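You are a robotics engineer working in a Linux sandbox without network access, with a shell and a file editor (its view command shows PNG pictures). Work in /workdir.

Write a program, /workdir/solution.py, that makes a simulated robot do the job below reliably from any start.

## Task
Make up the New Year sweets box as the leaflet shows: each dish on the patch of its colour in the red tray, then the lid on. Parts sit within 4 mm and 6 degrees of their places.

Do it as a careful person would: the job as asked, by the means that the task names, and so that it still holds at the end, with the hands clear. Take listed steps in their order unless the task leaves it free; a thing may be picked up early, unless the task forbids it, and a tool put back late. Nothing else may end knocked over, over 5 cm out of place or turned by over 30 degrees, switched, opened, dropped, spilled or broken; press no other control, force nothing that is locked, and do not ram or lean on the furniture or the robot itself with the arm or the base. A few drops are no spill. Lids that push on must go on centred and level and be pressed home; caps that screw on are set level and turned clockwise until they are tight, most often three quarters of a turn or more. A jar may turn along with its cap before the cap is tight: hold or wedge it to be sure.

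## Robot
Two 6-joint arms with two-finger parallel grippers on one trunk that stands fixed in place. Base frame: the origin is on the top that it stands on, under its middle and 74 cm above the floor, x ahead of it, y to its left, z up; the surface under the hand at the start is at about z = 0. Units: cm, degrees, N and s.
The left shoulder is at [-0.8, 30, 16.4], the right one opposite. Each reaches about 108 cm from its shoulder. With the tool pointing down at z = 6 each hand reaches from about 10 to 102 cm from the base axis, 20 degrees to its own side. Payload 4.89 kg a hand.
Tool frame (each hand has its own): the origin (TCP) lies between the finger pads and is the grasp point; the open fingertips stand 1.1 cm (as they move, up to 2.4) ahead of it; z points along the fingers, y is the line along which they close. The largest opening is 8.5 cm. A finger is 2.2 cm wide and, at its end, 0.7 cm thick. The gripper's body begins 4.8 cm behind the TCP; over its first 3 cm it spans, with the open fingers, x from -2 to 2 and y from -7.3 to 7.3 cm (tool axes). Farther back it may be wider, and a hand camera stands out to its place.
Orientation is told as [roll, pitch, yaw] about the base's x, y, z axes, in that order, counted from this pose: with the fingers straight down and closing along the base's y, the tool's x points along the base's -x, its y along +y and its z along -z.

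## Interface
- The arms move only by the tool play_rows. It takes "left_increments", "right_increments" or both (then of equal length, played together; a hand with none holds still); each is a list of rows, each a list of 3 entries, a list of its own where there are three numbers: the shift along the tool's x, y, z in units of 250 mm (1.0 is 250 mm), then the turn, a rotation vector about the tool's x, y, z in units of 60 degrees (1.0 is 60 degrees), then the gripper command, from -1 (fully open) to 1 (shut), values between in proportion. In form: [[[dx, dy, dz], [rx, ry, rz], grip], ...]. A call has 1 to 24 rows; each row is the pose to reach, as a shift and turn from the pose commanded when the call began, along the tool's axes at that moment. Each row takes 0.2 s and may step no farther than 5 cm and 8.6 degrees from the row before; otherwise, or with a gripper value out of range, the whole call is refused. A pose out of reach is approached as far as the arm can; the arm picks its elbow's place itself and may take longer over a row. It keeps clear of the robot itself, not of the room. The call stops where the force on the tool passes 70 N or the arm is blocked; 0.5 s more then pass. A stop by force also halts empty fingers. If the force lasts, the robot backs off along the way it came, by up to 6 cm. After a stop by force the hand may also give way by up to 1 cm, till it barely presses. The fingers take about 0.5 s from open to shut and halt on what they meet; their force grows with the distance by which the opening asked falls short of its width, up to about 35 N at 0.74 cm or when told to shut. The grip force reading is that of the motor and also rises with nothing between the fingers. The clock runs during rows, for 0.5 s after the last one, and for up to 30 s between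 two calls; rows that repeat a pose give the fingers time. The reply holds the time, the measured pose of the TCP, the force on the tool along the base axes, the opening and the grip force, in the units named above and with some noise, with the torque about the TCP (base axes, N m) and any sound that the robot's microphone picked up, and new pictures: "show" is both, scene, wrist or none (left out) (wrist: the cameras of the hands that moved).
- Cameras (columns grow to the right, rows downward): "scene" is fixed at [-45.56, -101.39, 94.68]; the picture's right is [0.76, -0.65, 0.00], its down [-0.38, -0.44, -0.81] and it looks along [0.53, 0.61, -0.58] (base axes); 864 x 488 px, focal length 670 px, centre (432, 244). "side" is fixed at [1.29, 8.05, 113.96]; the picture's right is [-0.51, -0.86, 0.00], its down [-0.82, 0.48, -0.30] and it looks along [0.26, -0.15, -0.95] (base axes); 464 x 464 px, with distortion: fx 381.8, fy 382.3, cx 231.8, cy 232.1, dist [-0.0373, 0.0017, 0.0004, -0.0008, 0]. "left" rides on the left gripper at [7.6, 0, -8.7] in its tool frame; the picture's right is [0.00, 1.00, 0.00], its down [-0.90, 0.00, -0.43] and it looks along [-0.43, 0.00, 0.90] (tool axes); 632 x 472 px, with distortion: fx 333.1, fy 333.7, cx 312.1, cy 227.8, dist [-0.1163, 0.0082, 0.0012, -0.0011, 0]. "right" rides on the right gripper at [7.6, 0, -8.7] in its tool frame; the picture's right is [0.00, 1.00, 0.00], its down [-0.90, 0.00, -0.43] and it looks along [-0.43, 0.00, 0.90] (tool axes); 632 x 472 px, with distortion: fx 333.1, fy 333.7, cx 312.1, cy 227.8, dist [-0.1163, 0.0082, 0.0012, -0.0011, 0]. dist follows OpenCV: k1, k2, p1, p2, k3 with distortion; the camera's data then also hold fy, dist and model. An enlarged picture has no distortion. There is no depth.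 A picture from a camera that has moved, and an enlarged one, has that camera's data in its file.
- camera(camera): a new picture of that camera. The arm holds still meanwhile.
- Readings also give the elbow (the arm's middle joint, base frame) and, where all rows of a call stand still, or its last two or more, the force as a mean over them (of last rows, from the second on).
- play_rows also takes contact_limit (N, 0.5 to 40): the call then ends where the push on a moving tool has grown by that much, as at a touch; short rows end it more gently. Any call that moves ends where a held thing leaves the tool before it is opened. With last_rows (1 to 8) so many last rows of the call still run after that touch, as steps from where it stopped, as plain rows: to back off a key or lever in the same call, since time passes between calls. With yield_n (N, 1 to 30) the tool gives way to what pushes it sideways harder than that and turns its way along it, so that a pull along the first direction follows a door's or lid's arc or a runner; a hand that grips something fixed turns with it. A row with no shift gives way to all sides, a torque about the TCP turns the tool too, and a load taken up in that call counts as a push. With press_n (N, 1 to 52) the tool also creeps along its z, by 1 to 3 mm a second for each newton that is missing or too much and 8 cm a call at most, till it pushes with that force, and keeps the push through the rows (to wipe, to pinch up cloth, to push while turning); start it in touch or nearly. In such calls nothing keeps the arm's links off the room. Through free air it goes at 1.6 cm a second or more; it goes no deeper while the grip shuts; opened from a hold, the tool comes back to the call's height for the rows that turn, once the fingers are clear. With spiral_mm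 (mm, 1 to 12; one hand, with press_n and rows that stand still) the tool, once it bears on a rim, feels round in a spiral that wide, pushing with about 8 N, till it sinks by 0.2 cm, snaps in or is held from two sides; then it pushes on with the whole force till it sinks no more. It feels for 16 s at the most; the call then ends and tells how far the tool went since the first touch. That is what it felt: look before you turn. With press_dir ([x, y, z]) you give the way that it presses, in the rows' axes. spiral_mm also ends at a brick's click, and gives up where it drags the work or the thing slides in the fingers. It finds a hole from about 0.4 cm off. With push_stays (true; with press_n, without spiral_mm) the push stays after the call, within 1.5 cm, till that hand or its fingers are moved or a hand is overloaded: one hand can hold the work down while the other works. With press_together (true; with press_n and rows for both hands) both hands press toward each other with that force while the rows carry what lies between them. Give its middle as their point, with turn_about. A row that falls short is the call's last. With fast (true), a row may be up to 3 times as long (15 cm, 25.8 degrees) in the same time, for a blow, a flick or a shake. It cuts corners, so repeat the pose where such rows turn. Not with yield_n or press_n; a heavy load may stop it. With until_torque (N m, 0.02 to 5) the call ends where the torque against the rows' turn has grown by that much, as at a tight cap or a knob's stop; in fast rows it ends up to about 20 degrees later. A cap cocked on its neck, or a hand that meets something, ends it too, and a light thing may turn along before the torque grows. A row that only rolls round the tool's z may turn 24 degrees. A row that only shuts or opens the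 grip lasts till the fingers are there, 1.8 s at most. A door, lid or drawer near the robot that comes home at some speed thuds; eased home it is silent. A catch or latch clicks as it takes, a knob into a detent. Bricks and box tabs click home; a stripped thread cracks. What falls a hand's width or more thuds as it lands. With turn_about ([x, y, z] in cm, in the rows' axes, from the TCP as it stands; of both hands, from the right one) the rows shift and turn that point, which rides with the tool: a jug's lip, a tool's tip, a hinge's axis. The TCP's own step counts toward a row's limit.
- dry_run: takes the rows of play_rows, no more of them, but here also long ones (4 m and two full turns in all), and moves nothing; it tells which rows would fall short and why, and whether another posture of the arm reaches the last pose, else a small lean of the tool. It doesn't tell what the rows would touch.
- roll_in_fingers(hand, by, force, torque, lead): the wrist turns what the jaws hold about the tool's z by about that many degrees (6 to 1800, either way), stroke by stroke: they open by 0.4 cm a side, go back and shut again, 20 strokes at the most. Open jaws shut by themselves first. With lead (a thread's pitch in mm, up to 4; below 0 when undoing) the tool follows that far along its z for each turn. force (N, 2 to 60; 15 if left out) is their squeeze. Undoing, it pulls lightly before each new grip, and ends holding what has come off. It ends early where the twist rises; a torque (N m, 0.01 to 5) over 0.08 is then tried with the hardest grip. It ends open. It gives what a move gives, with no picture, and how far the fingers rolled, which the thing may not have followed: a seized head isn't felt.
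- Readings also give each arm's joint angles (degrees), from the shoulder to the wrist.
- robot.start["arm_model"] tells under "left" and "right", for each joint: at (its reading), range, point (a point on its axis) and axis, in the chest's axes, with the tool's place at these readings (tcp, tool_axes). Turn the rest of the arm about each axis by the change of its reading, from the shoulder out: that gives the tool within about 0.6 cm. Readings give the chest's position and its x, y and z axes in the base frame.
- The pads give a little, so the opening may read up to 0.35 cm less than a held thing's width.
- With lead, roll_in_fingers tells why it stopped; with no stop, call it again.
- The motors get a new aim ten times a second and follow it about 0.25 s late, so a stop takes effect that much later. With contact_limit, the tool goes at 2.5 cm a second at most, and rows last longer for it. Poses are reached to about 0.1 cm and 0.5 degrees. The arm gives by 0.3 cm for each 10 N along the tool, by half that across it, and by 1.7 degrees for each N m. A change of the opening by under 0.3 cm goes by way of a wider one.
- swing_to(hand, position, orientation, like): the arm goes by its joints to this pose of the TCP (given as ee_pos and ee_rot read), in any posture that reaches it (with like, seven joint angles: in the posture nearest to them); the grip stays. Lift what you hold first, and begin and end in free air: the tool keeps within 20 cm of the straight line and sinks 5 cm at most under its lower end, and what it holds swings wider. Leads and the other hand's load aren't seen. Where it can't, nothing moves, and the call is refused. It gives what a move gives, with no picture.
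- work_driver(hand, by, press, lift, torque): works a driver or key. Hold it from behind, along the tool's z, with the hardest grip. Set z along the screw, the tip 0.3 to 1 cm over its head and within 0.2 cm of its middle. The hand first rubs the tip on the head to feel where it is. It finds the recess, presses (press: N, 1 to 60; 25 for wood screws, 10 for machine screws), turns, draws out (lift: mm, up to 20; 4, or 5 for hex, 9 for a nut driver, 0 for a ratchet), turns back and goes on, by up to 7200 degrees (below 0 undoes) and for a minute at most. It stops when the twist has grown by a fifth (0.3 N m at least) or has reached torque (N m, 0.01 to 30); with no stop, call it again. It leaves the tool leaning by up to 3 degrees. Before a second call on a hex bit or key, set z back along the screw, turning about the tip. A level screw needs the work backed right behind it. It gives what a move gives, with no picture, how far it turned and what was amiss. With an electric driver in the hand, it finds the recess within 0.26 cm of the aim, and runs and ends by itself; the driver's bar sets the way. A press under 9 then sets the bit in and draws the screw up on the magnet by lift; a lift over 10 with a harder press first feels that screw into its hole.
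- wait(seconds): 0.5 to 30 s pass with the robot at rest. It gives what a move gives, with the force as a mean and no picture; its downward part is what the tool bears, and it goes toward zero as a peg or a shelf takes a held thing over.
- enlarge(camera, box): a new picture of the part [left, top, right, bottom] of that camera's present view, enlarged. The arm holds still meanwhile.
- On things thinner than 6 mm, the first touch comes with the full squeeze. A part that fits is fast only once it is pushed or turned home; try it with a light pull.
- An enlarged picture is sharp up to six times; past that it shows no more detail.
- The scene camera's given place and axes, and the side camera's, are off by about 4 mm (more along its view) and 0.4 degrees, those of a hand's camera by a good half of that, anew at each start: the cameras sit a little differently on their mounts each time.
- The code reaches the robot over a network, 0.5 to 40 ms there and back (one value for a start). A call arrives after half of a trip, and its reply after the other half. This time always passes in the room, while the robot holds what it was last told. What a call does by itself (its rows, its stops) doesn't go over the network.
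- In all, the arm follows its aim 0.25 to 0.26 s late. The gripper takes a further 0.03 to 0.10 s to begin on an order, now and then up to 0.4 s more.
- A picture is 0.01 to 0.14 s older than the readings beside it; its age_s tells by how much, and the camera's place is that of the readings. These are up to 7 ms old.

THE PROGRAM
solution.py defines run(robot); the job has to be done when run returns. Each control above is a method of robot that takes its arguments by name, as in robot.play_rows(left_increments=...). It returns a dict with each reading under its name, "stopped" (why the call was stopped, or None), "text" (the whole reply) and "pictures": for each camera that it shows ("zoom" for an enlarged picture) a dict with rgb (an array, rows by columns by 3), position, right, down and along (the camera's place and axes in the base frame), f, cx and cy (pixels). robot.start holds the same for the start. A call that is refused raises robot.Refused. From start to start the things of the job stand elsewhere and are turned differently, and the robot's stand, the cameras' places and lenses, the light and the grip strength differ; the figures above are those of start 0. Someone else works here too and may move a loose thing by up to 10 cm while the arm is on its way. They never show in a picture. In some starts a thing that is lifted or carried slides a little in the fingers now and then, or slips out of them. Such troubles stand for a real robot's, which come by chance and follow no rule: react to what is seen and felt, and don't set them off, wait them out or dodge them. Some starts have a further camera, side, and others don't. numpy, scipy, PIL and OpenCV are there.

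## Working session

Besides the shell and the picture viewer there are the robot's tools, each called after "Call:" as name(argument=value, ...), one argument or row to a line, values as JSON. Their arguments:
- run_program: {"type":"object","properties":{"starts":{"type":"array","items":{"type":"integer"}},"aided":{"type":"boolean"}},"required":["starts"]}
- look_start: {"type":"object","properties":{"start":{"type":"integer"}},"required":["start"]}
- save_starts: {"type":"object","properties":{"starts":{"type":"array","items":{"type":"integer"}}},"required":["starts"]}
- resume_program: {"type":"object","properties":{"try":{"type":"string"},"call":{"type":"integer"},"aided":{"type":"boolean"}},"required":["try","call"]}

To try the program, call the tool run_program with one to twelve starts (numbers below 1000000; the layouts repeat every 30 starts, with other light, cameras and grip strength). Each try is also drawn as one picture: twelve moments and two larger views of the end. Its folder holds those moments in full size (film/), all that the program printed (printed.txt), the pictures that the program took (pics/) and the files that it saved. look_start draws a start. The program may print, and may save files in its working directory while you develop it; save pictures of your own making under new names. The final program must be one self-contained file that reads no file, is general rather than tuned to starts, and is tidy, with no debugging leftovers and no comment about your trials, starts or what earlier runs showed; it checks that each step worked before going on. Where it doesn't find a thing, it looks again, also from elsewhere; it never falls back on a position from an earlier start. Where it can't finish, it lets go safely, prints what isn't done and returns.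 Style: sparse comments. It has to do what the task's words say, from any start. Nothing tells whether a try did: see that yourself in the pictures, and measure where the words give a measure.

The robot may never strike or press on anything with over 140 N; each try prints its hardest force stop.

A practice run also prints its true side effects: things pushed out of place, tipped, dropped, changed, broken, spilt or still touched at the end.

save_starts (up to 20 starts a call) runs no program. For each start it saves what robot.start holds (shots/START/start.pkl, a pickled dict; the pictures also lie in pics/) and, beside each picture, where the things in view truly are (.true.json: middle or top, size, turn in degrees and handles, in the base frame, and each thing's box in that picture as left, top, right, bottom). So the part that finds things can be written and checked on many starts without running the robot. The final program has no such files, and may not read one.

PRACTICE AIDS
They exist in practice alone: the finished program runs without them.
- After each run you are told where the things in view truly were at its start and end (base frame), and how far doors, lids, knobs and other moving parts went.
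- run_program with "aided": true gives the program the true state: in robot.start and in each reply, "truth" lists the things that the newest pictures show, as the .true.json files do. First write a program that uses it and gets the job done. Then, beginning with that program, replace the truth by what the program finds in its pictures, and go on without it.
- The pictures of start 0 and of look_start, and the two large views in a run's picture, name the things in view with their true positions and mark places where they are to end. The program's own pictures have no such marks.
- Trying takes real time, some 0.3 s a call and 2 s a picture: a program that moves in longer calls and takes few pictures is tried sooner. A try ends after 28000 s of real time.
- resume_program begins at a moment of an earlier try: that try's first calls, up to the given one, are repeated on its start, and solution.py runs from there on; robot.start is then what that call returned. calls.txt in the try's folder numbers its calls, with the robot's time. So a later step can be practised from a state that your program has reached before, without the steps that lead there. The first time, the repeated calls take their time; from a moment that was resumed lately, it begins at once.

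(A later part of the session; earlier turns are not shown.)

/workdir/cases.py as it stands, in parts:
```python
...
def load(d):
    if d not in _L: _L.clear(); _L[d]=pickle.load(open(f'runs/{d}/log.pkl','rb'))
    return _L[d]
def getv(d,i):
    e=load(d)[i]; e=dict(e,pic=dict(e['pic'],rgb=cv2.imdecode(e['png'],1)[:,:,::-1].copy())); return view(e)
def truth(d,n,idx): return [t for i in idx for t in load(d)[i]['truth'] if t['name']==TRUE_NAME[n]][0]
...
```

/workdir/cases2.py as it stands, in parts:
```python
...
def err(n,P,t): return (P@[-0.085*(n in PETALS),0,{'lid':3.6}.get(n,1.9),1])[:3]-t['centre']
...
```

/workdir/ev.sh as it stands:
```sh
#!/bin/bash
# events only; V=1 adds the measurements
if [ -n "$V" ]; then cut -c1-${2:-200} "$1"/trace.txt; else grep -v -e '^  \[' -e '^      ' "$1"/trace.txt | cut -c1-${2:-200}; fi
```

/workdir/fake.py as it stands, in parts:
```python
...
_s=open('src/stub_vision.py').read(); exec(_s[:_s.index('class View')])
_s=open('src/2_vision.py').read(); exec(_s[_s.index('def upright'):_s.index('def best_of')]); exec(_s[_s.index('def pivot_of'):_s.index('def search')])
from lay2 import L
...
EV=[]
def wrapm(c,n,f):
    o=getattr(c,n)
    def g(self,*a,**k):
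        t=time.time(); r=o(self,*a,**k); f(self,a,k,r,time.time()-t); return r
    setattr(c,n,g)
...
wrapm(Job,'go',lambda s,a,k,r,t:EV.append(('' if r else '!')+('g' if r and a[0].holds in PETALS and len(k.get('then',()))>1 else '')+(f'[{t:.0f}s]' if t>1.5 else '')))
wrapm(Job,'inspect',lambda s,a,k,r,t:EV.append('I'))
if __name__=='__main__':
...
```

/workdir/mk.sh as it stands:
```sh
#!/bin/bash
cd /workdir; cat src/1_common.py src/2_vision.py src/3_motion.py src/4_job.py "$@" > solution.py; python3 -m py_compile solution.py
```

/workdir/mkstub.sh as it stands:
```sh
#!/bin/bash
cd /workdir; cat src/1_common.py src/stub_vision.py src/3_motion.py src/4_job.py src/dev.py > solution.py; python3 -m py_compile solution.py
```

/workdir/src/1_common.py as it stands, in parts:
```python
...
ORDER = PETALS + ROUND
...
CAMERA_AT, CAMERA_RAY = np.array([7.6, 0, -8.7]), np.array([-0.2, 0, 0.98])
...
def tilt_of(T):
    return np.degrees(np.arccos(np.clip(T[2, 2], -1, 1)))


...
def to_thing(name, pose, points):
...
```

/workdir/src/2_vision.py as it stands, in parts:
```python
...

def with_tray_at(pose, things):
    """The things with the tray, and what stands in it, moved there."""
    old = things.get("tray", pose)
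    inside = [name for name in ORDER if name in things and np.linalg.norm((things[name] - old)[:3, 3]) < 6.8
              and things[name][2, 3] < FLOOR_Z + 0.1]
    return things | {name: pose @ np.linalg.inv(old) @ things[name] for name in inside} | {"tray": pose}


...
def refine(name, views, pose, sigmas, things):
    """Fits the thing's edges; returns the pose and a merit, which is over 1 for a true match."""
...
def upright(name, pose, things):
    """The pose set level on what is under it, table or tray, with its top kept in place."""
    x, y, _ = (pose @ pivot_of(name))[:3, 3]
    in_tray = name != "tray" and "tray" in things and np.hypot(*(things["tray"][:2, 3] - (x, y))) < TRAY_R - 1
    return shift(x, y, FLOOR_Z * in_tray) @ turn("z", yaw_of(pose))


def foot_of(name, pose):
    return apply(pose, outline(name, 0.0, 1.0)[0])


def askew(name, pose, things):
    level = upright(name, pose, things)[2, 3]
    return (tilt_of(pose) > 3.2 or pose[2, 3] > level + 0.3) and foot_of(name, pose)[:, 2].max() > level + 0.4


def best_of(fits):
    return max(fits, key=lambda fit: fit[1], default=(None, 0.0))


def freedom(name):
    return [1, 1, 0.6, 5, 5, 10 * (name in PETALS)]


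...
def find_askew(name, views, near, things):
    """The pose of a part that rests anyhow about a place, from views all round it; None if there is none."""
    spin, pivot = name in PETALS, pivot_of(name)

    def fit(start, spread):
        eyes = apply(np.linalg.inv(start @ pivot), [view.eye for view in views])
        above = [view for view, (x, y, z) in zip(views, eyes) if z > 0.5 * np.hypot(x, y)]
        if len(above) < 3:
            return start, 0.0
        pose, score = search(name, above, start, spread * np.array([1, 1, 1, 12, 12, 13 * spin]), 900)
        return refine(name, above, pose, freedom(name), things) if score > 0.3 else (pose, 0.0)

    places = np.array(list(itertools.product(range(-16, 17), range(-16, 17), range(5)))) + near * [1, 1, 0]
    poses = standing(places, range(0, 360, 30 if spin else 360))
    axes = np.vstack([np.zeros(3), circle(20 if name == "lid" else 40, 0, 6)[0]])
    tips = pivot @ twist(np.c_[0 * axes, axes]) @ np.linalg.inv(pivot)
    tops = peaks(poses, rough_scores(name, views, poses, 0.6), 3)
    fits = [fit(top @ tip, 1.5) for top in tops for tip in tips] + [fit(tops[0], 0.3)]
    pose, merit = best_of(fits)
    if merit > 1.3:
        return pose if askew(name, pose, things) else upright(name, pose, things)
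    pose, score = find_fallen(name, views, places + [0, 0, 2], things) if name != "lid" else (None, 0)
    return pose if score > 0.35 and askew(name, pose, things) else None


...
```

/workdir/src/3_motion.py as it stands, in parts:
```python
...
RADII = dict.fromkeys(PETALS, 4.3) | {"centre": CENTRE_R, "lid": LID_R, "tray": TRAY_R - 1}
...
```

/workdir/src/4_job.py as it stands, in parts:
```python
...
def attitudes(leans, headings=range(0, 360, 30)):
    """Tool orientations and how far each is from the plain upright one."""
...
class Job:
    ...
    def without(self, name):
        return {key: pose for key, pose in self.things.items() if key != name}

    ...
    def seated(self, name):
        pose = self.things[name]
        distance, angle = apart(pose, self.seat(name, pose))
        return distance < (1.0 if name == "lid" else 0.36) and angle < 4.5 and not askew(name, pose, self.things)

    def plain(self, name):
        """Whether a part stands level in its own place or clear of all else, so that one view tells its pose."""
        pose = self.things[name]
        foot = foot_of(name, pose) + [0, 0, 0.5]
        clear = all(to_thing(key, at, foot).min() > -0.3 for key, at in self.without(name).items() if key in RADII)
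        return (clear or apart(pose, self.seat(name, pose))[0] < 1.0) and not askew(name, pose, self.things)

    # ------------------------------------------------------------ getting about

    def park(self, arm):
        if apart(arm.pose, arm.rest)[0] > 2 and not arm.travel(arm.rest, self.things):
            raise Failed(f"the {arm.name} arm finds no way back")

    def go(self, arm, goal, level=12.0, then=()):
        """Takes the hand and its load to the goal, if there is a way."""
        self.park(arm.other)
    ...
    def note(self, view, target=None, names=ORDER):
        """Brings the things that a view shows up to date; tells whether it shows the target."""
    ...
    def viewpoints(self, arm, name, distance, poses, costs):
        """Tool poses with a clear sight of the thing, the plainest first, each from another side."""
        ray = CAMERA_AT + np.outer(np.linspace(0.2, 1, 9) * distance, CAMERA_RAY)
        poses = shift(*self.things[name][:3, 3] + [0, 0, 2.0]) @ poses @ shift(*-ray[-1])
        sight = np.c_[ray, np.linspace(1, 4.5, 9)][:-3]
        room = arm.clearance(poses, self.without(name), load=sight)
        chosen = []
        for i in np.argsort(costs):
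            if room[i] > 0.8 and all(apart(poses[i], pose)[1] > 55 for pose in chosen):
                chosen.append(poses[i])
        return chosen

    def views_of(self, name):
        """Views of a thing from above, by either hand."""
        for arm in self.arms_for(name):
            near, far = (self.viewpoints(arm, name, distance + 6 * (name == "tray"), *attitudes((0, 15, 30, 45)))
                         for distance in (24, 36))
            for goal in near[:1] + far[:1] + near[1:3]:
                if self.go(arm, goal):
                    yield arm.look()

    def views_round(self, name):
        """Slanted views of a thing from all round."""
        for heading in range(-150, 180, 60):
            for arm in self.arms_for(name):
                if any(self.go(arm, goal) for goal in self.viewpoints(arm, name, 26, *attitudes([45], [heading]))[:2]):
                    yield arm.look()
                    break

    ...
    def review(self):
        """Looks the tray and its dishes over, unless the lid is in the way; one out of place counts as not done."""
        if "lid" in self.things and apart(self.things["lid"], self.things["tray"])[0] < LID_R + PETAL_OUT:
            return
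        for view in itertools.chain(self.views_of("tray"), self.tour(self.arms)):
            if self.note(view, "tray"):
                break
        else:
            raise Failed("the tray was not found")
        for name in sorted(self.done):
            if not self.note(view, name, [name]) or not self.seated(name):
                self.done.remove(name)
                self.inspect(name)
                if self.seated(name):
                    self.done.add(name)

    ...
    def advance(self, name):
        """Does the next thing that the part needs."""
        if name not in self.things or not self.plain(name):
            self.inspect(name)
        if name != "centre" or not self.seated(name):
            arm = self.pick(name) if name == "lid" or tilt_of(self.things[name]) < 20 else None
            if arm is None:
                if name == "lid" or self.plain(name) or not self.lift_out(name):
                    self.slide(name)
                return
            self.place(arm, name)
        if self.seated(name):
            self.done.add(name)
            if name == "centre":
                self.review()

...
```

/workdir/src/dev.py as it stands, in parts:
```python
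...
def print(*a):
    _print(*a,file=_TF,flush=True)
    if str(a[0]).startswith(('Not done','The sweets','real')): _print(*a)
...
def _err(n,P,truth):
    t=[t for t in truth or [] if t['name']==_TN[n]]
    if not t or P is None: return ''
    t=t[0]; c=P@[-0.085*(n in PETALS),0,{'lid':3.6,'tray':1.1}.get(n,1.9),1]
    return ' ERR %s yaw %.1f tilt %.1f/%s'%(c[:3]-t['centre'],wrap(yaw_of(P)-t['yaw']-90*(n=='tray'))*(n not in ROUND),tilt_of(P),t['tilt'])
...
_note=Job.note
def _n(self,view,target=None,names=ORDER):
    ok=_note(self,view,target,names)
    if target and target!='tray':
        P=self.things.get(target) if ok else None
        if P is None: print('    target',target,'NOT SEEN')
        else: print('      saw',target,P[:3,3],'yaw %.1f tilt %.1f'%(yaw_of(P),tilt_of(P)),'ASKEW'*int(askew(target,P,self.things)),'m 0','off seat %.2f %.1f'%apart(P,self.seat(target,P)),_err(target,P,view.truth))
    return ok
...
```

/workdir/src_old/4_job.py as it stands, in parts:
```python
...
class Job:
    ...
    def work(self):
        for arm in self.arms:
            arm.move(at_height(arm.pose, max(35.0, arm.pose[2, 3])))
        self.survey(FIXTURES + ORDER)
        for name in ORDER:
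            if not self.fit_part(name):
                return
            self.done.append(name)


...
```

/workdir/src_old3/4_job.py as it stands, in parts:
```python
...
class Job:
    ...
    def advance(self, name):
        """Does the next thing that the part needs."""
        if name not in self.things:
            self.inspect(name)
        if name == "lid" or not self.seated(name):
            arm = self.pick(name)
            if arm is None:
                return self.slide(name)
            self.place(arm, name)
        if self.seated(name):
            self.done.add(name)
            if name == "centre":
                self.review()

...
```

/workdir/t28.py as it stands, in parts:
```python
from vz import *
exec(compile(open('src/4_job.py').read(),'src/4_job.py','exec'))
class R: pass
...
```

```bash
cd /workdir; cut -c1-220 runs/029_start28/trace.txt | head -70
```

```text
INJECTED resume
inspect ['centre'] t=605
  [0] t=607 call 5 look left inspect/study/views_of [35.2  2.9 18.3] gap 0.02
    TRAY moved by 0.13 2.2  ERR [-0.21 -0.1  -0.  ] yaw 2.4 tilt 0.0/0
      saw centre [35.63  4.94  3.74] yaw -88.0 tilt 9.2 ASKEW m 0 off seat 5.76 9.2  ERR [ 0.32  0.36 -0.68] yaw 0.0 tilt 9.2/0
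  [1] t=611 call 8 look left inspect/study/views_round [27.4 -1.4 19.1] gap 0.02
  [2] t=614 call 11 look left inspect/study/views_round [38.2 -6.9 17.5] gap 0.02
  [3] t=621 call 15 look left inspect/study/views_round [44.7 -3.2 17.6] gap 0.02
  [4] t=628 call 19 look left inspect/study/views_round [37.9 16.8 17.5] gap 0.02
  [5] t=630 call 22 look left inspect/study/views_round [27.3 11.3 19.1] gap 0.02
    STUDY centre 6 views to 5 [0.4  2.43] [35.3   4.25  4.32] tilt 1  ERR [ 0.07 -0.03 -0.08] yaw 0.0 tilt 1.1/0 6s
pick ['centre'] t=630
place ['left', 'centre'] t=646
  [6] t=647 call 31 look left advance/place/measure_hold [35.3  4.4 10.1] gap 5.78
      held centre change [-0.02 -0.08  0.11] 1.0 vs seat [-2.15  3.54  4.89] yaw -0.0 tilt 0.1 tray [31.92  1.88] 2.5  ERR [-0.03 -0.08 -0.01] yaw 0.0 tilt 0.1/0
insert ['left', 'centre'] t=648
  [7] t=648 call 34 look left place/insert/measure_hold [32.   1.9 10.3] gap 5.78
      held centre change [ 0.01 -0.01  0.04] 0.3 vs seat [ 0.06 -0.05  5.18] yaw -0.0 tilt 0.1 tray [32.02  1.94] 2.4  ERR [-0.02 -0.02 -0.02] yaw 0.0 tilt 0.1/0
  [8] t=654 call 38 look left place/insert/measure_hold [32.   1.9  7.6] gap 5.78
      held centre change [-0.02  0.   -0.02] 0.2 vs seat [ 0.02 -0.02  2.41] yaw -0.0 tilt 0.4 tray [32.   1.9] 2.2  ERR [-0.03 -0.02  0.01] yaw 0.0 tilt 0.4/0
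  [9] t=661 call 45 look left work/advance/place [32.   2.1 14. ] gap 6.63
      saw centre [32.05  1.93  0.6 ] yaw -85.4 tilt 0.0  m 0 off seat 0.06 0.0  ERR [-0.05 -0.07  0.  ] yaw 0.0 tilt 0.0/0
review [] t=661
  [10] t=665 call 48 look left advance/review/views_of [33.7  1.8 22.5] gap 6.63
      saw blue [27.32 -1.85  0.6 ] yaw -138.3 tilt 0.0  m 0 off seat 0.11 3.7  ERR [-0.12  0.01 -0.5 ] yaw 0.7 tilt 0.0/7
      saw centre [32.03  1.93  0.6 ] yaw -85.5 tilt 0.0  m 0 off seat 0.10 0.0  ERR [-0.07 -0.07  0.  ] yaw 0.0 tilt 0.0/0
      saw green [26.93  5.29  0.6 ] yaw 148.2 tilt 0.0  m 0 off seat 0.06 2.2  ERR [-0.1   0.25 -0.6 ] yaw -0.8 tilt 0.0/7
      saw pink [39.9   1.81  0.08] yaw 0.1 tilt 27.9 ASKEW m 0 off seat 2.05 28.1  ERR [ 1.06 -0.19 -0.78] yaw 0.1 tilt 27.9/0
inspect ['pink'] t=665
  [11] t=670 call 51 look left inspect/study/views_of [42.7  2.  16.8] gap 6.63
      saw pink [37.96  2.13  0.6 ] yaw 0.0 tilt 0.0  m 0 off seat 0.07 1.5  ERR [-0.02 -0.07 -0.  ] yaw 0.0 tilt 0.0/0
      saw purple [34.02 -3.71  0.6 ] yaw -70.6 tilt 0.0  m 0 off seat 0.05 0.6  ERR [-0.01 -0.03 -0.  ] yaw 0.4 tilt 0.0/0
      saw yellow [33.91  7.56  0.6 ] yaw 73.5 tilt 0.0  m 0 off seat 0.33 0.5  ERR [-0.01 -0.02  0.  ] yaw 0.5 tilt 0.0/0
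Not done: []
```

View /workdir/runs/029_start28/film.png

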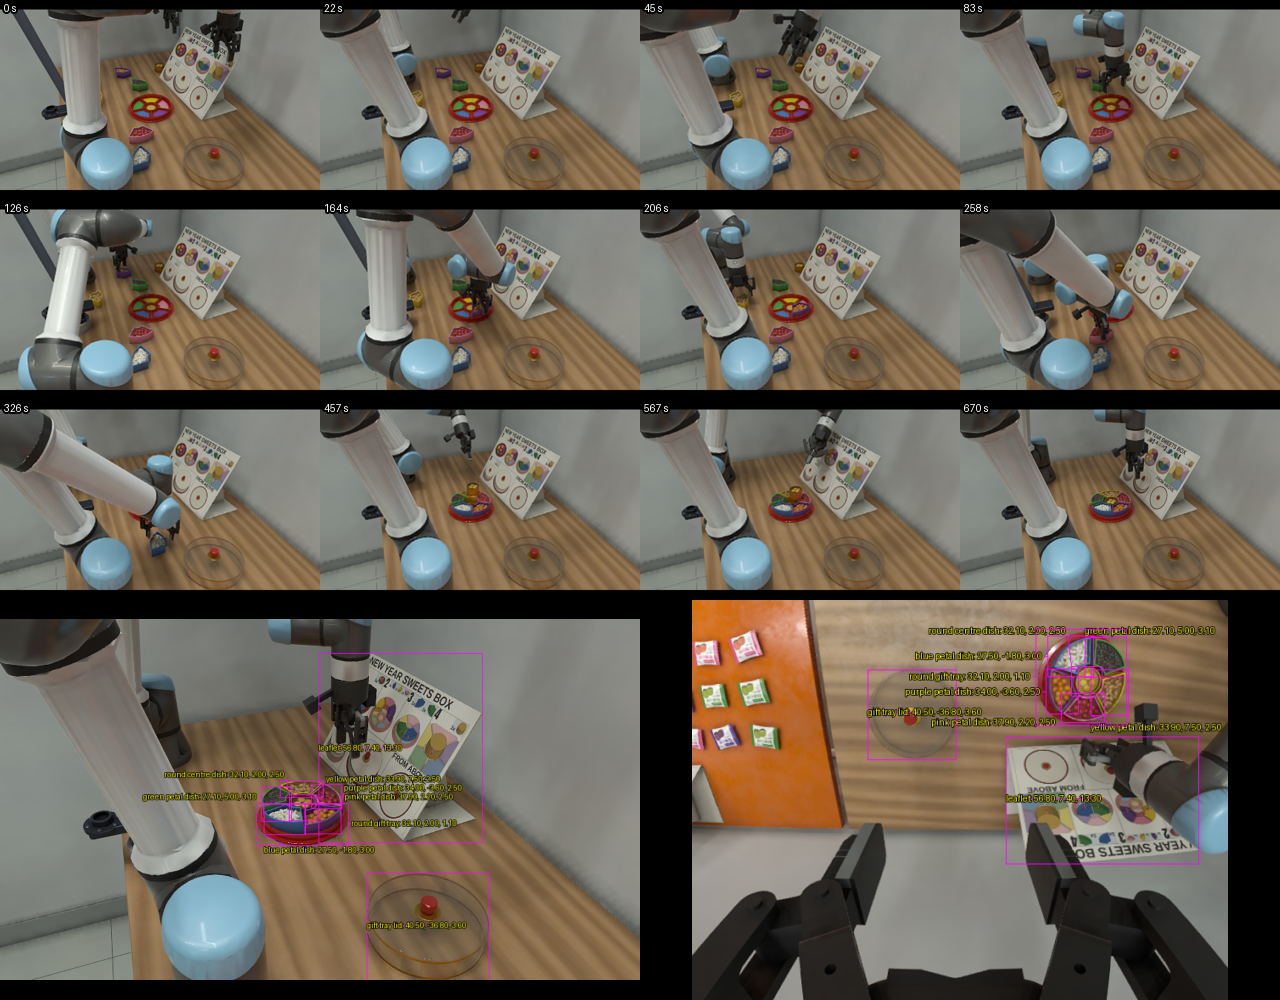

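```bash
cd /workdir && cat > t48.py <<'EOF'
"""joint refine of seated dishes from a top view and slanted ones"""
from cases2 import *
import sys
R=[('029_start28',[0,1,3,5]),('029_start28',[0,2,4]),('028_start27',[0,1,3,5]),('028_start27',[0,2,4,6]),('027_start28',[81,85,87,89]),('027_start28',[159,163,165,167]),('027_start26',[133,137,139,141]),('026_start27',[72,73,75,77]),('026_start28',[81,82,84]),('026_start26',[106,110,112,114])]
for d,idx in R:
    V=[getv(d,i) for i in idx]; e=load(d)[idx[-1]]; th=e['things']; print(d,idx)
    for n in sorted(e['done']):
        t=truth(d,n,idx); P,m=refine(n,V,th[n],freedom(n),th)
        print('   ',n,'merit %.1f'%m,err(n,P,t),'tilt %.1f/%s'%(tilt_of(P),t['tilt']),'z %.2f/%.2f'%(P[2,3],t['centre'][2]-1.9),'ASKEW'*int(askew(n,P,th)))
EOF
export OMP_NUM_THREADS=1 OPENBLAS_NUM_THREADS=1; python3 t48.py
```

```text
029_start28 [0, 1, 3, 5]
    blue merit 1.8 [ 0.03 -0.08 -0.05] tilt 7.0/7 z 1.06/1.10 ASKEW
    green merit 2.3 [-0.05  0.01 -0.13] tilt 7.0/7 z 1.08/1.20 ASKEW
    pink merit 0.5 [-0.02 -0.08 -0.05] tilt 0.2/0 z 0.55/0.60 
    purple merit 2.6 [ 0.01  0.   -0.08] tilt 1.0/0 z 0.52/0.60 
    yellow merit 1.2 [ 0.01  0.   -0.04] tilt 0.3/0 z 0.56/0.60 
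029_start28 [0, 2, 4]
    blue merit 1.6 [-0.02 -0.05 -0.05] tilt 5.8/7 z 1.06/1.10 ASKEW
    green merit 1.9 [-0.06  0.02 -0.14] tilt 6.7/7 z 1.06/1.20 ASKEW
    pink merit 0.4 [ 0.02 -0.09 -0.06] tilt 0.8/0 z 0.54/0.60 
    purple merit 3.8 [ 0.01 -0.   -0.09] tilt 1.0/0 z 0.51/0.60 
    yellow merit 1.6 [ 0.01 -0.01 -0.03] tilt 0.2/0 z 0.57/0.60 
028_start27 [0, 1, 3, 5]
    blue merit 3.2 [ 0.1  -0.05  0.07] tilt 0.1/0 z 0.67/0.60 
    green merit 3.9 [0.06 0.02 0.06] tilt 1.1/0 z 0.66/0.60 
    pink merit 3.8 [0.02 0.   0.06] tilt 0.9/0 z 0.66/0.60 
    purple merit 4.0 [ 0.07 -0.01  0.06] tilt 0.6/0 z 0.66/0.60 
    yellow merit 5.2 [ 0.09 -0.04  0.08] tilt 0.4/0 z 0.68/0.60 
028_start27 [0, 2, 4, 6]
    blue merit 3.2 [ 0.04 -0.02  0.03] tilt 0.6/0 z 0.63/0.60 
    green merit 4.7 [-0.    0.05  0.01] tilt 0.2/0 z 0.61/0.60 
    pink merit 3.9 [0.01 0.03 0.05] tilt 0.4/0 z 0.65/0.60 
    purple merit 3.6 [0.04 0.03 0.02] tilt 1.0/0 z 0.62/0.60 
    yellow merit 3.3 [0.09 0.01 0.03] tilt 0.8/0 z 0.63/0.60 
027_start28 [81, 85, 87, 89]
    blue merit 2.4 [-0.03 -0.03 -0.09] tilt 0.7/0 z 0.51/0.60 
    green merit 3.7 [-0.04 -0.07 -0.07] tilt 1.1/0 z 0.53/0.60 
    pink merit 3.5 [ 0.05 -0.04 -0.04] tilt 0.1/0 z 0.56/0.60 
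    purple merit 2.9 [-0.05 -0.04 -0.07] tilt 1.0/0 z 0.53/0.60 
    yellow merit 5.6 [ 0.04 -0.01 -0.04] tilt 0.3/0 z 0.56/0.60 
027_start28 [159, 163, 165, 167]
    blue merit 2.8 [-0.01 -0.06 -0.08] tilt 0.6/0 z 0.52/0.60 
    green merit 3.4 [-0.   -0.   -0.07] tilt 1.1/0 z 0.53/0.60 
    pink merit 2.8 [ 0.01 -0.05 -0.04] tilt 0.3/0 z 0.56/0.60 
    purple merit 3.8 [-0.07 -0.02 -0.07] tilt 1.0/0 z 0.53/0.60 
    yellow merit 4.9 [ 0.    0.01 -0.04] tilt 0.1/0 z 0.56/0.60 
027_start26 [133, 137, 139, 141]
    blue merit 2.7 [-0.05 -0.02  0.07] tilt 0.1/0 z 0.67/0.60 
    pink merit 2.4 [-0.03 -0.06  0.04] tilt 1.1/0 z 0.64/0.60 
    purple merit 2.8 [0.02 0.02 0.05] tilt 0.9/0 z 0.65/0.60 
    yellow merit 2.5 [ 0.03 -0.04  0.05] tilt 0.7/0 z 0.65/0.60 
026_start27 [72, 73, 75, 77]
    blue merit 2.9 [-0.   -0.01  0.1 ] tilt 0.2/0 z 0.70/0.60 
    green merit 4.0 [ 0.07 -0.1   0.1 ] tilt 1.1/0 z 0.70/0.60 
    pink merit 3.7 [ 0.03 -0.05  0.13] tilt 0.3/0 z 0.73/0.60 
    purple merit 4.5 [ 0.09 -0.07  0.11] tilt 0.4/0 z 0.71/0.60 
    yellow merit 5.4 [ 0.01 -0.05  0.13] tilt 0.1/0 z 0.73/0.60 
026_start28 [81, 82, 84]
    blue merit 3.0 [0.03 0.08 0.1 ] tilt 0.3/0 z 0.70/0.60 
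    green merit 3.8 [0.02 0.05 0.09] tilt 0.2/0 z 0.69/0.60 
    pink merit 3.3 [-0.03  0.05  0.1 ] tilt 0.3/0 z 0.70/0.60 
    purple merit 3.1 [0.02 0.04 0.08] tilt 0.7/0 z 0.68/0.60 
    yellow merit 5.2 [-0.02  0.05  0.1 ] tilt 0.0/0 z 0.70/0.60 
026_start26 [106, 110, 112, 114]
    blue merit 2.9 [ 0.01 -0.03  0.08] tilt 0.3/0 z 0.68/0.60 
    pink merit 2.6 [-0.05 -0.03  0.04] tilt 0.9/0 z 0.64/0.60 
    purple merit 2.9 [-0.07 -0.05  0.05] tilt 0.8/0 z 0.65/0.60 
    yellow merit 2.5 [-0.02 -0.06  0.06] tilt 0.7/0 z 0.65/0.60 
```

```bash
cd /workdir && python3 - <<'EOF'
s=open('src/4_job.py').read()
def rep(a,b):
    global s
    assert s.count(a)==1,a
    s=s.replace(a,b)
a=s.index('    def plain(self'); b=s.index('    # ------------------------------------------------------------ getting about')
s=s[:a]+'''    def plain(self, name):
        """Whether a part stands level and clear of all else, so that one view tells its pose."""
        foot = foot_of(name, self.things[name]) + [0, 0, 0.5]
        clear = all(to_thing(key, at, foot).min() > -0.3 for key, at in self.without(name).items() if key in RADII)
        return clear and not askew(name, self.things[name], self.things)

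'''+s[b:]
rep('''        ray = CAMERA_AT + np.outer(np.linspace(0.2, 1, 9) * distance, CAMERA_RAY)''','''        ray = CAMERA_AT + np.outer(np.linspace(0.2, 1, 9) * (distance + 6 * (name == "tray")), CAMERA_RAY)''')
rep('''            near, far = (self.viewpoints(arm, name, distance + 6 * (name == "tray"), *attitudes((0, 15, 30, 45)))
                         for distance in (24, 36))''','''            near, far = (self.viewpoints(arm, name, distance, *attitudes((0, 15, 30, 45))) for distance in (24, 36))''')
rep('''    def views_round(self, name):
        """Slanted views of a thing from all round."""
        for heading in range(-150, 180, 60):''','''    def views_round(self, name, every=60):
        """Slanted views of a thing from all round."""
        for heading in range(-150, 180, every):''')
rep('''        for name in sorted(self.done):
            if not self.note(view, name, [name]) or not self.seated(name):
''','''        views = [view] + (list(self.views_round("tray", 120)) if self.done else [])
        for name in sorted(self.done):
            pose, merit = refine(name, views, self.things[name], freedom(name), self.things)
            self.things[name] = levelled(name, pose, self.things)
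            if merit < 1 or not self.seated(name):
''')
rep('''        if name != "centre" or not self.seated(name):''','''        if name == "lid" or not self.seated(name):''')
open('src/4_job.py','w').write(s)
s=open('src/2_vision.py').read()
rep('''def best_of(fits):''','''def levelled(name, pose, things):
    return pose if askew(name, pose, things) else upright(name, pose, things)


def best_of(fits):''')
rep('''        return pose if askew(name, pose, things) else upright(name, pose, things)
    pose, score''','''        return levelled(name, pose, things)
    pose, score''')
open('src/2_vision.py','w').write(s)
s=open('src/dev.py').read()
s=s.replace("_N=[0]\n","""_lv=levelled
def levelled(n,P,th):
    print('      lev',n,'z %.2f'%P[2,3],'m %.1f'%_RM[0],_err(n,P,_TR[0])); return _lv(n,P,th)
_rf=refine; _RM=[0]
def refine(*a):
    r=_rf(*a); _RM[0]=r[1]; return r
_N=[0]
""")
open('src/dev.py','w').write(s)
s=open('fake.py').read()
s=s.replace("def with_tray_at","def freedom(n): return None\ndef find_askew(n,V,near,th): return W.T[n].copy()\ndef with_tray_at")
s=s.replace("wrapm(Job,'inspect'","""_vr=Job.views_round
def vr(s,*a):
    for v in _vr(s,*a): EV.append('v'+v.hand[0]); yield v
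Job.views_round=vr
wrapm(Job,'inspect'""")
open('fake.py','w').write(s)
EOF
grep -n "self.note(view, name, \|names=ORDER\|for name in names" src/4_job.py; export OMP_NUM_THREADS=1 OPENBLAS_NUM_THREADS=1; (timeout 500 python3 fake.py $(seq 0 14) > /tmp/a.txt 2>&1 & timeout 500 python3 fake.py $(seq 15 29) > /tmp/b.txt 2>&1; wait); cat /tmp/a.txt /tmp/b.txt | paste - - | cut -c1-170
```

```text
126:    def note(self, view, target=None, names=ORDER):
129:        for name in names:
0 The sweets box is made up.	     pu:rg ye:r pi:rg -S -S bl:rg gr:lg ce:lvrvr li:r | calls 166 t 315 over dishes 62 tray 88 cpu 9
1 The sweets box is made up.	     pu:lg -S -S ye:l pi:rg bl:lg gr:lg ce:lvrvrvr li:r | calls 166 t 326 over dishes 57 tray 73 cpu 10
2 The sweets box is made up.	     pu:lg -S ye:rg pi:rg -S bl:rg gr:lg -S ce:rvrvrvr li:r | calls 175 t 353 over dishes 67 tray 62 cpu 12
3 The sweets box is made up.	     pu:lg ye:rg pi:rg -S bl:rg gr:lg ce:lvrvrvr li:r | calls 161 t 316 over dishes 60 tray 78 cpu 8
4 The sweets box is made up.	     -S pu:rg ye:lg -S pi:rg bl:rg gr:lg ce:lvrvlvl li:r | calls 174 t 350 over dishes 61 tray 61 cpu 10
5 The sweets box is made up.	     pu:lg -S ye:rg pi:rg -S bl:lg gr:lg ce:lvrvrvr li:r | calls 170 t 343 over dishes 62 tray 87 cpu 10
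6 The sweets box is made up.	     -S pu:lg -S ye:l -S pi:l bl:lg gr:lg ce:lvlvl li:r | calls 175 t 332 over dishes 68 tray 74 cpu 11
7 The sweets box is made up.	     -S -S pu:lg ye:rg pi:rg bl:lg gr:lg ce:lvrvrvr li:r | calls 168 t 337 over dishes 58 tray 95 cpu 8
8 The sweets box is made up.	     pu:l ye:rg -S pi:rg -S bl:lg gr:lg ce:rvrvr li:r | calls 168 t 317 over dishes 76 tray 71 cpu 10
9 The sweets box is made up.	     pu:lg -S ye:l pi:rg bl:lg gr:lg ce:lvrvrvr li:r | calls 162 t 321 over dishes 67 tray 76 cpu 9
10 The sweets box is made up.	     -S pu:rg ye:lg pi:r -S bl:rg gr:rg ce:lvrvr li:r | calls 174 t 341 over dishes 58 tray 66 cpu 15
11 The sweets box is made up.	     -S pu:lg ye:lg pi:rg -S bl:l gr:lg ce:lvlvl li:r | calls 171 t 342 over dishes 64 tray 85 cpu 10
12 The sweets box is made up.	     pu:lg ye:lg pi:rg -S bl:rg gr:lg ce:rvlvl li:r | calls 162 t 330 over dishes 87 tray 73 cpu 9
13 The sweets box is made up.	     -S pu:l -S ye:rg pi:rg -S bl:lg gr:lg ce:lvrvrvr li:r | calls 175 t 340 over dishes 60 tray 82 cpu 16
14 The sweets box is made up.	     -S pu:lg ye:r pi:rg bl:lg gr:lg ce:lvrvlvl li:r | calls 169 t 340 over dishes 71 tray 62 cpu 8
15 The sweets box is made up.	     -S pu:lg -S ye:l -S pi:rg -S bl:rg gr:lg ce:lvlvl li:r | calls 183 t 362 over dishes 67 tray 69 cpu 14
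16 The sweets box is made up.	     pu:rg -S -S ye:lg pi:rg bl:lg gr:lg ce:lvrvrvr li:r | calls 168 t 327 over dishes 70 tray 88 cpu 8
17 The sweets box is made up.	     pu:lg -S ye:lg pi:rg -S bl:rg gr:lg ce:rvlvl li:r | calls 169 t 335 over dishes 93 tray 60 cpu 9
18 The sweets box is made up.	     -S pu:lg ye:rg pi:rg -S bl:rg gr:lg ce:lvrvrvr li:r | calls 170 t 331 over dishes 55 tray 65 cpu 9
19 The sweets box is made up.	     -S pu:lg ye:rg pi:rg -S bl:rg gr:lg ce:rvl li:r | calls 173 t 346 over dishes 66 tray 82 cpu 9
20 The sweets box is made up.	     pu:rg ye:lg pi:rg -S bl:rg gr:lg ce:lvrvrvr li:r | calls 164 t 326 over dishes 69 tray 78 cpu 7
21 The sweets box is made up.	     pu:l ye:rg pi:rg -S bl:lg gr:lg ce:lvrvrvr li:r | calls 161 t 306 over dishes 60 tray 78 cpu 8
22 The sweets box is made up.	     pu:lg ye:r pi:lg bl:lg gr:lg ce:lvrvrvr li:r | calls 157 t 313 over dishes 59 tray 75 cpu 5
23 The sweets box is made up.	     pu:lg ye:lg pi:rg -S bl:rg gr:lg ce:lvrvrvr li:r | calls 161 t 310 over dishes 64 tray 63 cpu 7
24 The sweets box is made up.	     pu:lg ye:r pi:rg -S -S bl:rg gr:lg ce:lvrvrvr li:r | calls 168 t 314 over dishes 66 tray 71 cpu 10
25 The sweets box is made up.	     pu:r -S ye:l pi:rg -S -S bl:rg gr:lg ce:lvrvrvr li:r | calls 175 t 343 over dishes 69 tray 84 cpu 17
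26 The sweets box is made up.	     pu:rg -S -S ye:l pi:rg -S bl:rg gr:lg ce:lvrvrvr li:r | calls 175 t 349 over dishes 69 tray 95 cpu 14
27 The sweets box is made up.	     -S pu:lg -S ye:lg pi:rg -S bl:lg gr:lg -S ce:lvrvrvr li:r | calls 184 t 368 over dishes 63 tray 64 cpu 17
28 The sweets box is made up.	     pu:rg -S ye:l pi:r -S bl:lg gr:lg ce:lvrvrvr li:r | calls 172 t 336 over dishes 63 tray 91 cpu 11
29 The sweets box is made up.	     -S pu:lg ye:rg pi:r -S bl:lg gr:lg ce:lvrvr li:r | calls 167 t 323 over dishes 64 tray 65 cpu 14
```

```bash
cd /workdir && python3 - <<'EOF'
s=open('src/4_job.py').read()
s=s.replace("def note(self, view, target=None, names=ORDER):","def note(self, view, target=None):").replace("        for name in names:\n","        for name in ORDER:\n")
open('src/4_job.py','w').write(s)
s=open('src/dev.py').read()
s=s.replace("def _n(self,view,target=None,names=ORDER):","def _n(self,view,target=None):").replace("_note(self,view,target,names)","_note(self,view,target)")
open('src/dev.py','w').write(s)
EOF
./mk.sh src/dev.py; cat evs.sh
```

```text
#!/bin/bash
for d in "$@"; do echo "== $d"; ./ev.sh $d 170 | grep -v -e "press_n" -e '^insert' -e '^place' -e '^survey' -e '^calib' -e '^   tray' | grep -v -E '^    play.* \[\] F .*gap [0-9.]+  \[\]$' | tr '\n' '~' | sed -e "s/\['//g; s/'\]//g" -e 's/~pick /  P:/g; s/~slide /  S:/g; s/~inspect /  I:/g; s/~review \[\]/  R/g; s/~recover /  rec:/g; s/ t=/@/g' | tr '~' '\n'; done
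```

Call:
run_program(
  starts=[109,90,96,98,100,102,105,107],
  aided=true,
)

```text
start 109: the program ran to its end; ended at 550 s after 315 calls; force stops 0; side effects: none; picture: runs/030_start109/film.png
truly, at the start (base frame, cm): pink petal dish middle [-0.4, -13.4, 1.9], turned 86.0 degrees; yellow petal dish middle [22.6, 45.2, 1.9], turned -139.0 degrees; green petal dish middle [40.2, 26.7, 1.9], turned -118.0 degrees; blue petal dish middle [15.0, -21.0, 1.9], turned 94.0 degrees; purple petal dish middle [2.4, 19.9, 1.9], turned -157.0 degrees; round centre dish middle [18.8, 27.6, 1.9], turned 132.0 degrees; gift tray lid middle [35.3, -23.6, 3.6], turned -88.0 degrees; leaflet middle [57.4, 7.0, 13.3], turned -90.0 degrees; round gift tray middle [27.0, 7.0, 1.1], turned -90.0 degrees
truly, at the end (base frame, cm): pink petal dish middle [32.8, 7.0, 2.5], turned 0.0 degrees; yellow petal dish middle [28.8, 12.6, 2.5], turned 73.0 degrees; green petal dish middle [22.3, 10.3, 2.5], turned 144.0 degrees; blue petal dish middle [22.3, 3.5, 2.5], turned -144.0 degrees; purple petal dish middle [29.0, 1.5, 2.5], turned -72.0 degrees; round centre dish middle [26.9, 7.0, 2.5], turned 132.0 degrees; gift tray lid middle [27.1, 6.9, 4.2], turned -89.0 degrees
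The sweets box is made up.
real 928 s cpu 169 s looks 70

start 90: the program ran to its end; ended at 473 s after 279 calls; force stops 0; side effects: none; picture: runs/030_start90/film.png
truly, at the start (base frame, cm): pink petal dish middle [13.9, -16.7, 1.9], turned -17.0 degrees; yellow petal dish middle [22.3, 25.6, 1.9], turned -102.0 degrees; green petal dish middle [36.3, 9.9, 1.9], turned 163.0 degrees; blue petal dish middle [20.6, -30.6, 1.9], turned -98.0 degrees; purple petal dish middle [11.8, 6.2, 1.9], turned -99.0 degrees; round centre dish middle [43.2, 25.6, 1.9], turned 164.0 degrees; gift tray lid middle [37.4, -35.1, 3.6], turned 0.0 degrees; leaflet middle [62.4, -8.0, 13.3], turned -90.0 degrees; round gift tray middle [32.0, -8.0, 1.1], turned -90.0 degrees; matcha biscuit pack middle [45.4, -85.7, 1.1], turned -99.0 degrees
truly, at the end (base frame, cm): pink petal dish middle [37.9, -7.9, 2.5], turned 0.0 degrees; yellow petal dish middle [33.8, -2.5, 2.5], turned 72.0 degrees; green petal dish middle [27.2, -4.6, 2.5], turned 145.0 degrees; blue petal dish middle [27.3, -11.5, 2.5], turned -144.0 degrees; purple petal dish middle [33.9, -13.6, 2.5], turned -72.0 degrees; round centre dish middle [31.9, -8.0, 2.5], turned 164.0 degrees; gift tray lid middle [32.0, -8.2, 4.2], turned 0.0 degrees
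The sweets box is made up.
real 843 s cpu 136 s looks 66

start 96: the program ran to its end; ended at 621 s after 351 calls; force stops 0; side effects: none; picture: runs/030_start96/film.png
truly, at the start (base frame, cm): pink petal dish middle [11.2, 1.8, 1.9], turned -37.0 degrees; yellow petal dish middle [23.7, 49.1, 1.9], turned -156.0 degrees; green petal dish middle [36.2, 29.6, 1.9], turned -160.0 degrees; blue petal dish middle [24.0, -24.6, 1.9], turned 178.0 degrees; purple petal dish middle [18.0, 29.5, 1.9], turned -4.0 degrees; round centre dish middle [39.3, 54.5, 1.9], turned 47.0 degrees; gift tray lid middle [44.4, -18.5, 3.6], turned -86.0 degrees; leaflet middle [57.3, 18.1, 13.3], turned -87.0 degrees; round gift tray middle [32.0, 12.0, 1.1], turned -90.0 degrees
truly, at the end (base frame, cm): pink petal dish middle [37.9, 12.1, 2.5], turned 0.0 degrees; yellow petal dish middle [33.8, 17.6, 2.5], turned 72.0 degrees; green petal dish middle [27.2, 15.4, 2.5], turned 145.0 degrees; blue petal dish middle [27.3, 8.5, 2.5], turned -144.0 degrees; purple petal dish middle [33.9, 6.5, 2.5], turned -72.0 degrees; round centre dish middle [32.0, 12.0, 2.5], turned 46.0 degrees; gift tray lid middle [32.0, 12.0, 4.2], turned -83.0 degrees
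The sweets box is made up.
real 1077 s cpu 205 s looks 81

start 98: the program ran to its end; ended at 530 s after 300 calls; force stops 0; side effects: none; picture: runs/030_start98/film.png
truly, at the start (base frame, cm): pink petal dish middle [12.5, -25.1, 1.9], turned -16.0 degrees; yellow petal dish middle [23.5, 22.1, 1.9], turned 155.0 degrees; green petal dish middle [37.9, 11.5, 1.9], turned -104.0 degrees; blue petal dish middle [19.9, -42.9, 1.9], turned -172.0 degrees; purple petal dish middle [48.5, 22.6, 1.9], turned -44.0 degrees; round centre dish middle [32.7, 36.9, 1.9], turned -136.0 degrees; gift tray lid middle [41.9, -31.7, 3.6], turned -88.0 degrees; leaflet middle [62.4, -8.0, 13.3], turned -90.0 degrees; matcha biscuit pack middle [34.2, -85.9, 1.1], turned -84.0 degrees; matcha biscuit pack middle [45.3, -85.8, 1.1], turned -99.0 degrees; round gift tray middle [32.0, -8.0, 1.1], turned -90.0 degrees; strawberry biscuit pack middle [23.6, -85.6, 1.1], turned -79.0 degrees
truly, at the end (base frame, cm): pink petal dish middle [37.9, -8.0, 2.5], turned 0.0 degrees; yellow petal dish middle [33.9, -2.4, 2.5], turned 72.0 degrees; green petal dish middle [27.2, -4.5, 2.5], turned 144.0 degrees; blue petal dish middle [27.3, -11.5, 2.5], turned -144.0 degrees; purple petal dish middle [33.8, -13.6, 2.5], turned -72.0 degrees; round centre dish middle [32.1, -8.0, 2.5], turned -135.0 degrees; gift tray lid middle [32.1, -8.0, 4.2], turned -88.0 degrees
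The sweets box is made up.
real 925 s cpu 164 s looks 68

start 100: the program ran to its end; ended at 529 s after 284 calls; force stops 0; side effects: none; picture: runs/030_start100/film.png
truly, at the start (base frame, cm): pink petal dish middle [10.3, -13.1, 1.9], turned -80.0 degrees; yellow petal dish middle [36.3, 27.3, 1.9], turned -140.0 degrees; green petal dish middle [26.8, 12.0, 1.9], turned 115.0 degrees; blue petal dish middle [29.6, -47.8, 1.9], turned 34.0 degrees; purple petal dish middle [13.6, 29.1, 1.9], turned -150.0 degrees; round centre dish middle [49.5, 23.2, 1.9], turned -8.0 degrees; gift tray lid middle [56.2, -40.3, 3.6], turned 12.0 degrees; leaflet middle [57.6, -5.4, 13.3], turned -85.0 degrees; round gift tray middle [32.0, -8.0, 1.1], turned -90.0 degrees
truly, at the end (base frame, cm): pink petal dish middle [37.9, -7.9, 2.5], turned 1.0 degrees; yellow petal dish middle [33.9, -2.4, 2.5], turned 72.0 degrees; green petal dish middle [27.3, -4.6, 2.5], turned 144.0 degrees; blue petal dish middle [27.3, -11.4, 2.5], turned -144.0 degrees; purple petal dish middle [33.8, -13.5, 2.5], turned -72.0 degrees; round centre dish middle [32.0, -8.0, 2.5], turned -8.0 degrees; gift tray lid middle [32.1, -8.0, 4.2], turned 12.0 degrees
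The sweets box is made up.
real 934 s cpu 172 s looks 69

start 102: the program ran to its end; ended at 498 s after 290 calls; force stops 0; side effects: none; picture: runs/030_start102/film.png
truly, at the start (base frame, cm): pink petal dish middle [18.3, -7.2, 1.9], turned 42.0 degrees; yellow petal dish middle [37.4, 49.9, 1.9], turned -83.0 degrees; green petal dish middle [41.0, 31.1, 1.9], turned -158.0 degrees; blue petal dish middle [12.1, -24.6, 1.9], turned 112.0 degrees; purple petal dish middle [14.8, 12.0, 1.9], turned -14.0 degrees; round centre dish middle [28.9, 30.6, 1.9], turned -101.0 degrees; gift tray lid middle [41.8, -16.6, 3.6], turned -91.0 degrees; leaflet middle [62.4, 12.0, 13.3], turned -90.0 degrees; round gift tray middle [32.0, 12.0, 1.1], turned -90.0 degrees
truly, at the end (base frame, cm): pink petal dish middle [37.8, 12.0, 2.5], turned 0.0 degrees; yellow petal dish middle [33.9, 17.6, 2.5], turned 72.0 degrees; green petal dish middle [27.3, 15.5, 2.5], turned 144.0 degrees; blue petal dish middle [27.2, 8.7, 2.5], turned -144.0 degrees; purple petal dish middle [33.8, 6.4, 2.5], turned -72.0 degrees; round centre dish middle [32.0, 12.0, 2.5], turned -100.0 degrees; gift tray lid middle [32.1, 12.0, 4.2], turned -91.0 degrees
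The sweets box is made up.
real 863 s cpu 135 s looks 69

start 105: the program ran to its end; ended at 562 s after 320 calls; force stops 0; side effects: none; picture: runs/030_start105/film.png
truly, at the start (base frame, cm): pink petal dish middle [12.6, -3.8, 1.9], turned -163.0 degrees; yellow petal dish middle [28.5, 45.5, 1.9], turned -124.0 degrees; green petal dish middle [35.7, 30.9, 1.9], turned -166.0 degrees; blue petal dish middle [20.3, -27.0, 1.9], turned 43.0 degrees; purple petal dish middle [8.5, 17.6, 1.9], turned 105.0 degrees; round centre dish middle [39.8, 46.6, 1.9], turned -86.0 degrees; gift tray lid middle [39.8, -17.7, 3.6], turned -78.0 degrees; leaflet middle [62.4, 12.0, 13.3], turned -90.0 degrees
truly, at the end (base frame, cm): pink petal dish middle [37.9, 11.9, 2.5], turned 0.0 degrees; yellow petal dish middle [33.9, 17.6, 2.5], turned 71.0 degrees; green petal dish middle [27.2, 15.4, 2.5], turned 144.0 degrees; blue petal dish middle [27.2, 8.6, 2.5], turned -144.0 degrees; purple petal dish middle [33.9, 6.5, 2.5], turned -72.0 degrees; round centre dish middle [32.0, 12.0, 2.5], turned -84.0 degrees; gift tray lid middle [32.0, 11.9, 4.2], turned -79.0 degrees
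The sweets box is made up.
real 973 s cpu 160 s looks 72

start 107: the program ran to its end; ended at 697 s after 420 calls; force stops 0; side effects: none; picture: runs/030_start107/film.png
truly, at the start (base frame, cm): pink petal dish middle [16.9, -8.0, 1.9], turned -93.0 degrees; yellow petal dish middle [24.6, 51.4, 1.9], turned 65.0 degrees; green petal dish middle [39.3, 31.0, 1.9], turned -142.0 degrees; blue petal dish middle [16.9, -21.9, 1.9], turned 144.0 degrees; purple petal dish middle [13.2, 9.3, 1.9], turned -9.0 degrees; round centre dish middle [26.5, 29.0, 1.9], turned 153.0 degrees; gift tray lid middle [47.3, -23.3, 3.6], turned 15.0 degrees; leaflet middle [58.5, 22.7, 13.3], turned -84.0 degrees
truly, at the end (base frame, cm): pink petal dish middle [37.9, 12.0, 2.5], turned 0.0 degrees; yellow petal dish middle [33.9, 17.4, 2.5], turned 72.0 degrees; green petal dish middle [27.3, 15.5, 2.5], turned 144.0 degrees; blue petal dish middle [27.2, 8.5, 2.5], turned -144.0 degrees; purple petal dish middle [33.8, 6.4, 2.5], turned -72.0 degrees; round centre dish middle [32.0, 12.0, 2.5], turned 153.0 degrees; gift tray lid middle [32.0, 11.8, 4.2], turned 13.0 degrees
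The sweets box is made up.
real 1184 s cpu 207 s looks 101
```

```bash
cd /workdir; rm -rf src_old5; cp -r src src_old5; ./evs.sh 030_start{109,90,96,98,100,102,105,107} | cut -c1-330; grep -h "lev " runs/030_*/trace.txt | awk '{print $2,$4,$6,$NF}' | sort | awk '{printf "%s ", $0 " |"; if (NR%6==0) print ""}'
```

```text
== 030_start109
== 030_start90
== 030_start96
== 030_start98
== 030_start100
== 030_start102
== 030_start105
== 030_start107
blue 0.42 3.0 0.7/0 | blue 0.49 3.3 0.6/0 | blue 0.51 3.1 0.4/0 | blue 0.54 3.5 0.2/0 | blue 0.57 3.4 0.4/0 | blue 0.57 4.1 0.1/0 | 
blue 0.59 3.3 0.4/0 | blue 0.63 2.4 0.9/0 | blue 0.65 3.3 0.4/0 | blue 0.66 3.5 0.8/0 | centre 0.54 2.5 0.6/0 | centre 0.54 3.4 0.6/0 | 
centre 0.55 2.7 0.3/0 | centre 0.56 2.9 0.1/0 | centre 0.56 3.3 0.1/0 | centre 0.65 2.8 0.1/0 | centre 0.67 2.9 0.4/0 | centre 0.69 2.8 0.5/0 | 
green 0.46 4.6 1.5/0 | green 0.50 5.2 1.4/0 | green 0.52 4.2 1.1/0 | green 0.52 4.5 1.3/0 | green 0.52 4.6 1.4/0 | green 0.62 4.4 1.3/0 | 
green 0.63 4.1 1.4/0 | green 0.65 4.6 0.8/0 | pink 0.53 4.6 0.7/0 | pink 0.54 5.0 0.3/0 | pink 0.55 4.5 0.4/0 | pink 0.57 3.9 0.3/0 | 
pink 0.58 3.7 0.3/0 | pink 0.58 4.9 0.4/0 | pink 0.60 3.9 0.4/0 | pink 0.64 4.5 0.6/0 | pink 0.65 4.5 1.2/0 | pink 0.67 4.8 0.8/0 | 
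purple 0.48 3.4 1.5/0 | purple 0.50 3.8 0.7/0 | purple 0.51 3.4 0.6/0 | purple 0.53 3.7 0.1/0 | purple 0.53 5.4 0.4/0 | purple 0.54 3.6 0.5/0 | 
purple 0.56 3.6 0.5/0 | purple 0.56 3.6 0.5/0 | purple 0.56 3.6 0.6/0 | purple 0.57 3.6 0.4/0 | purple 0.61 4.1 0.8/0 | purple 0.63 3.8 0.7/0 | 
purple 0.66 4.0 0.7/0 | yellow 0.54 6.3 0.9/0 | yellow 0.55 5.8 0.3/0 | yellow 0.56 6.2 0.2/0 | yellow 0.57 5.4 0.3/0 | yellow 0.57 5.6 0.2/0 | 
yellow 0.58 6.6 0.3/0 | yellow 0.59 6.5 0.3/0 | yellow 0.65 5.3 0.3/0 | yellow 0.66 5.2 0.3/0 | yellow 0.67 5.2 0.6/0 | grep: 030_start109/trace.txt: No such file or directory
grep: 030_start90/trace.txt: No such file or directory
grep: 030_start96/trace.txt: No such file or directory
grep: 030_start98/trace.txt: No such file or directory
grep: 030_start100/trace.txt: No such file or directory
grep: 030_start102/trace.txt: No such file or directory
grep: 030_start105/trace.txt: No such file or directory
grep: 030_start107/trace.txt: No such file or directory
```

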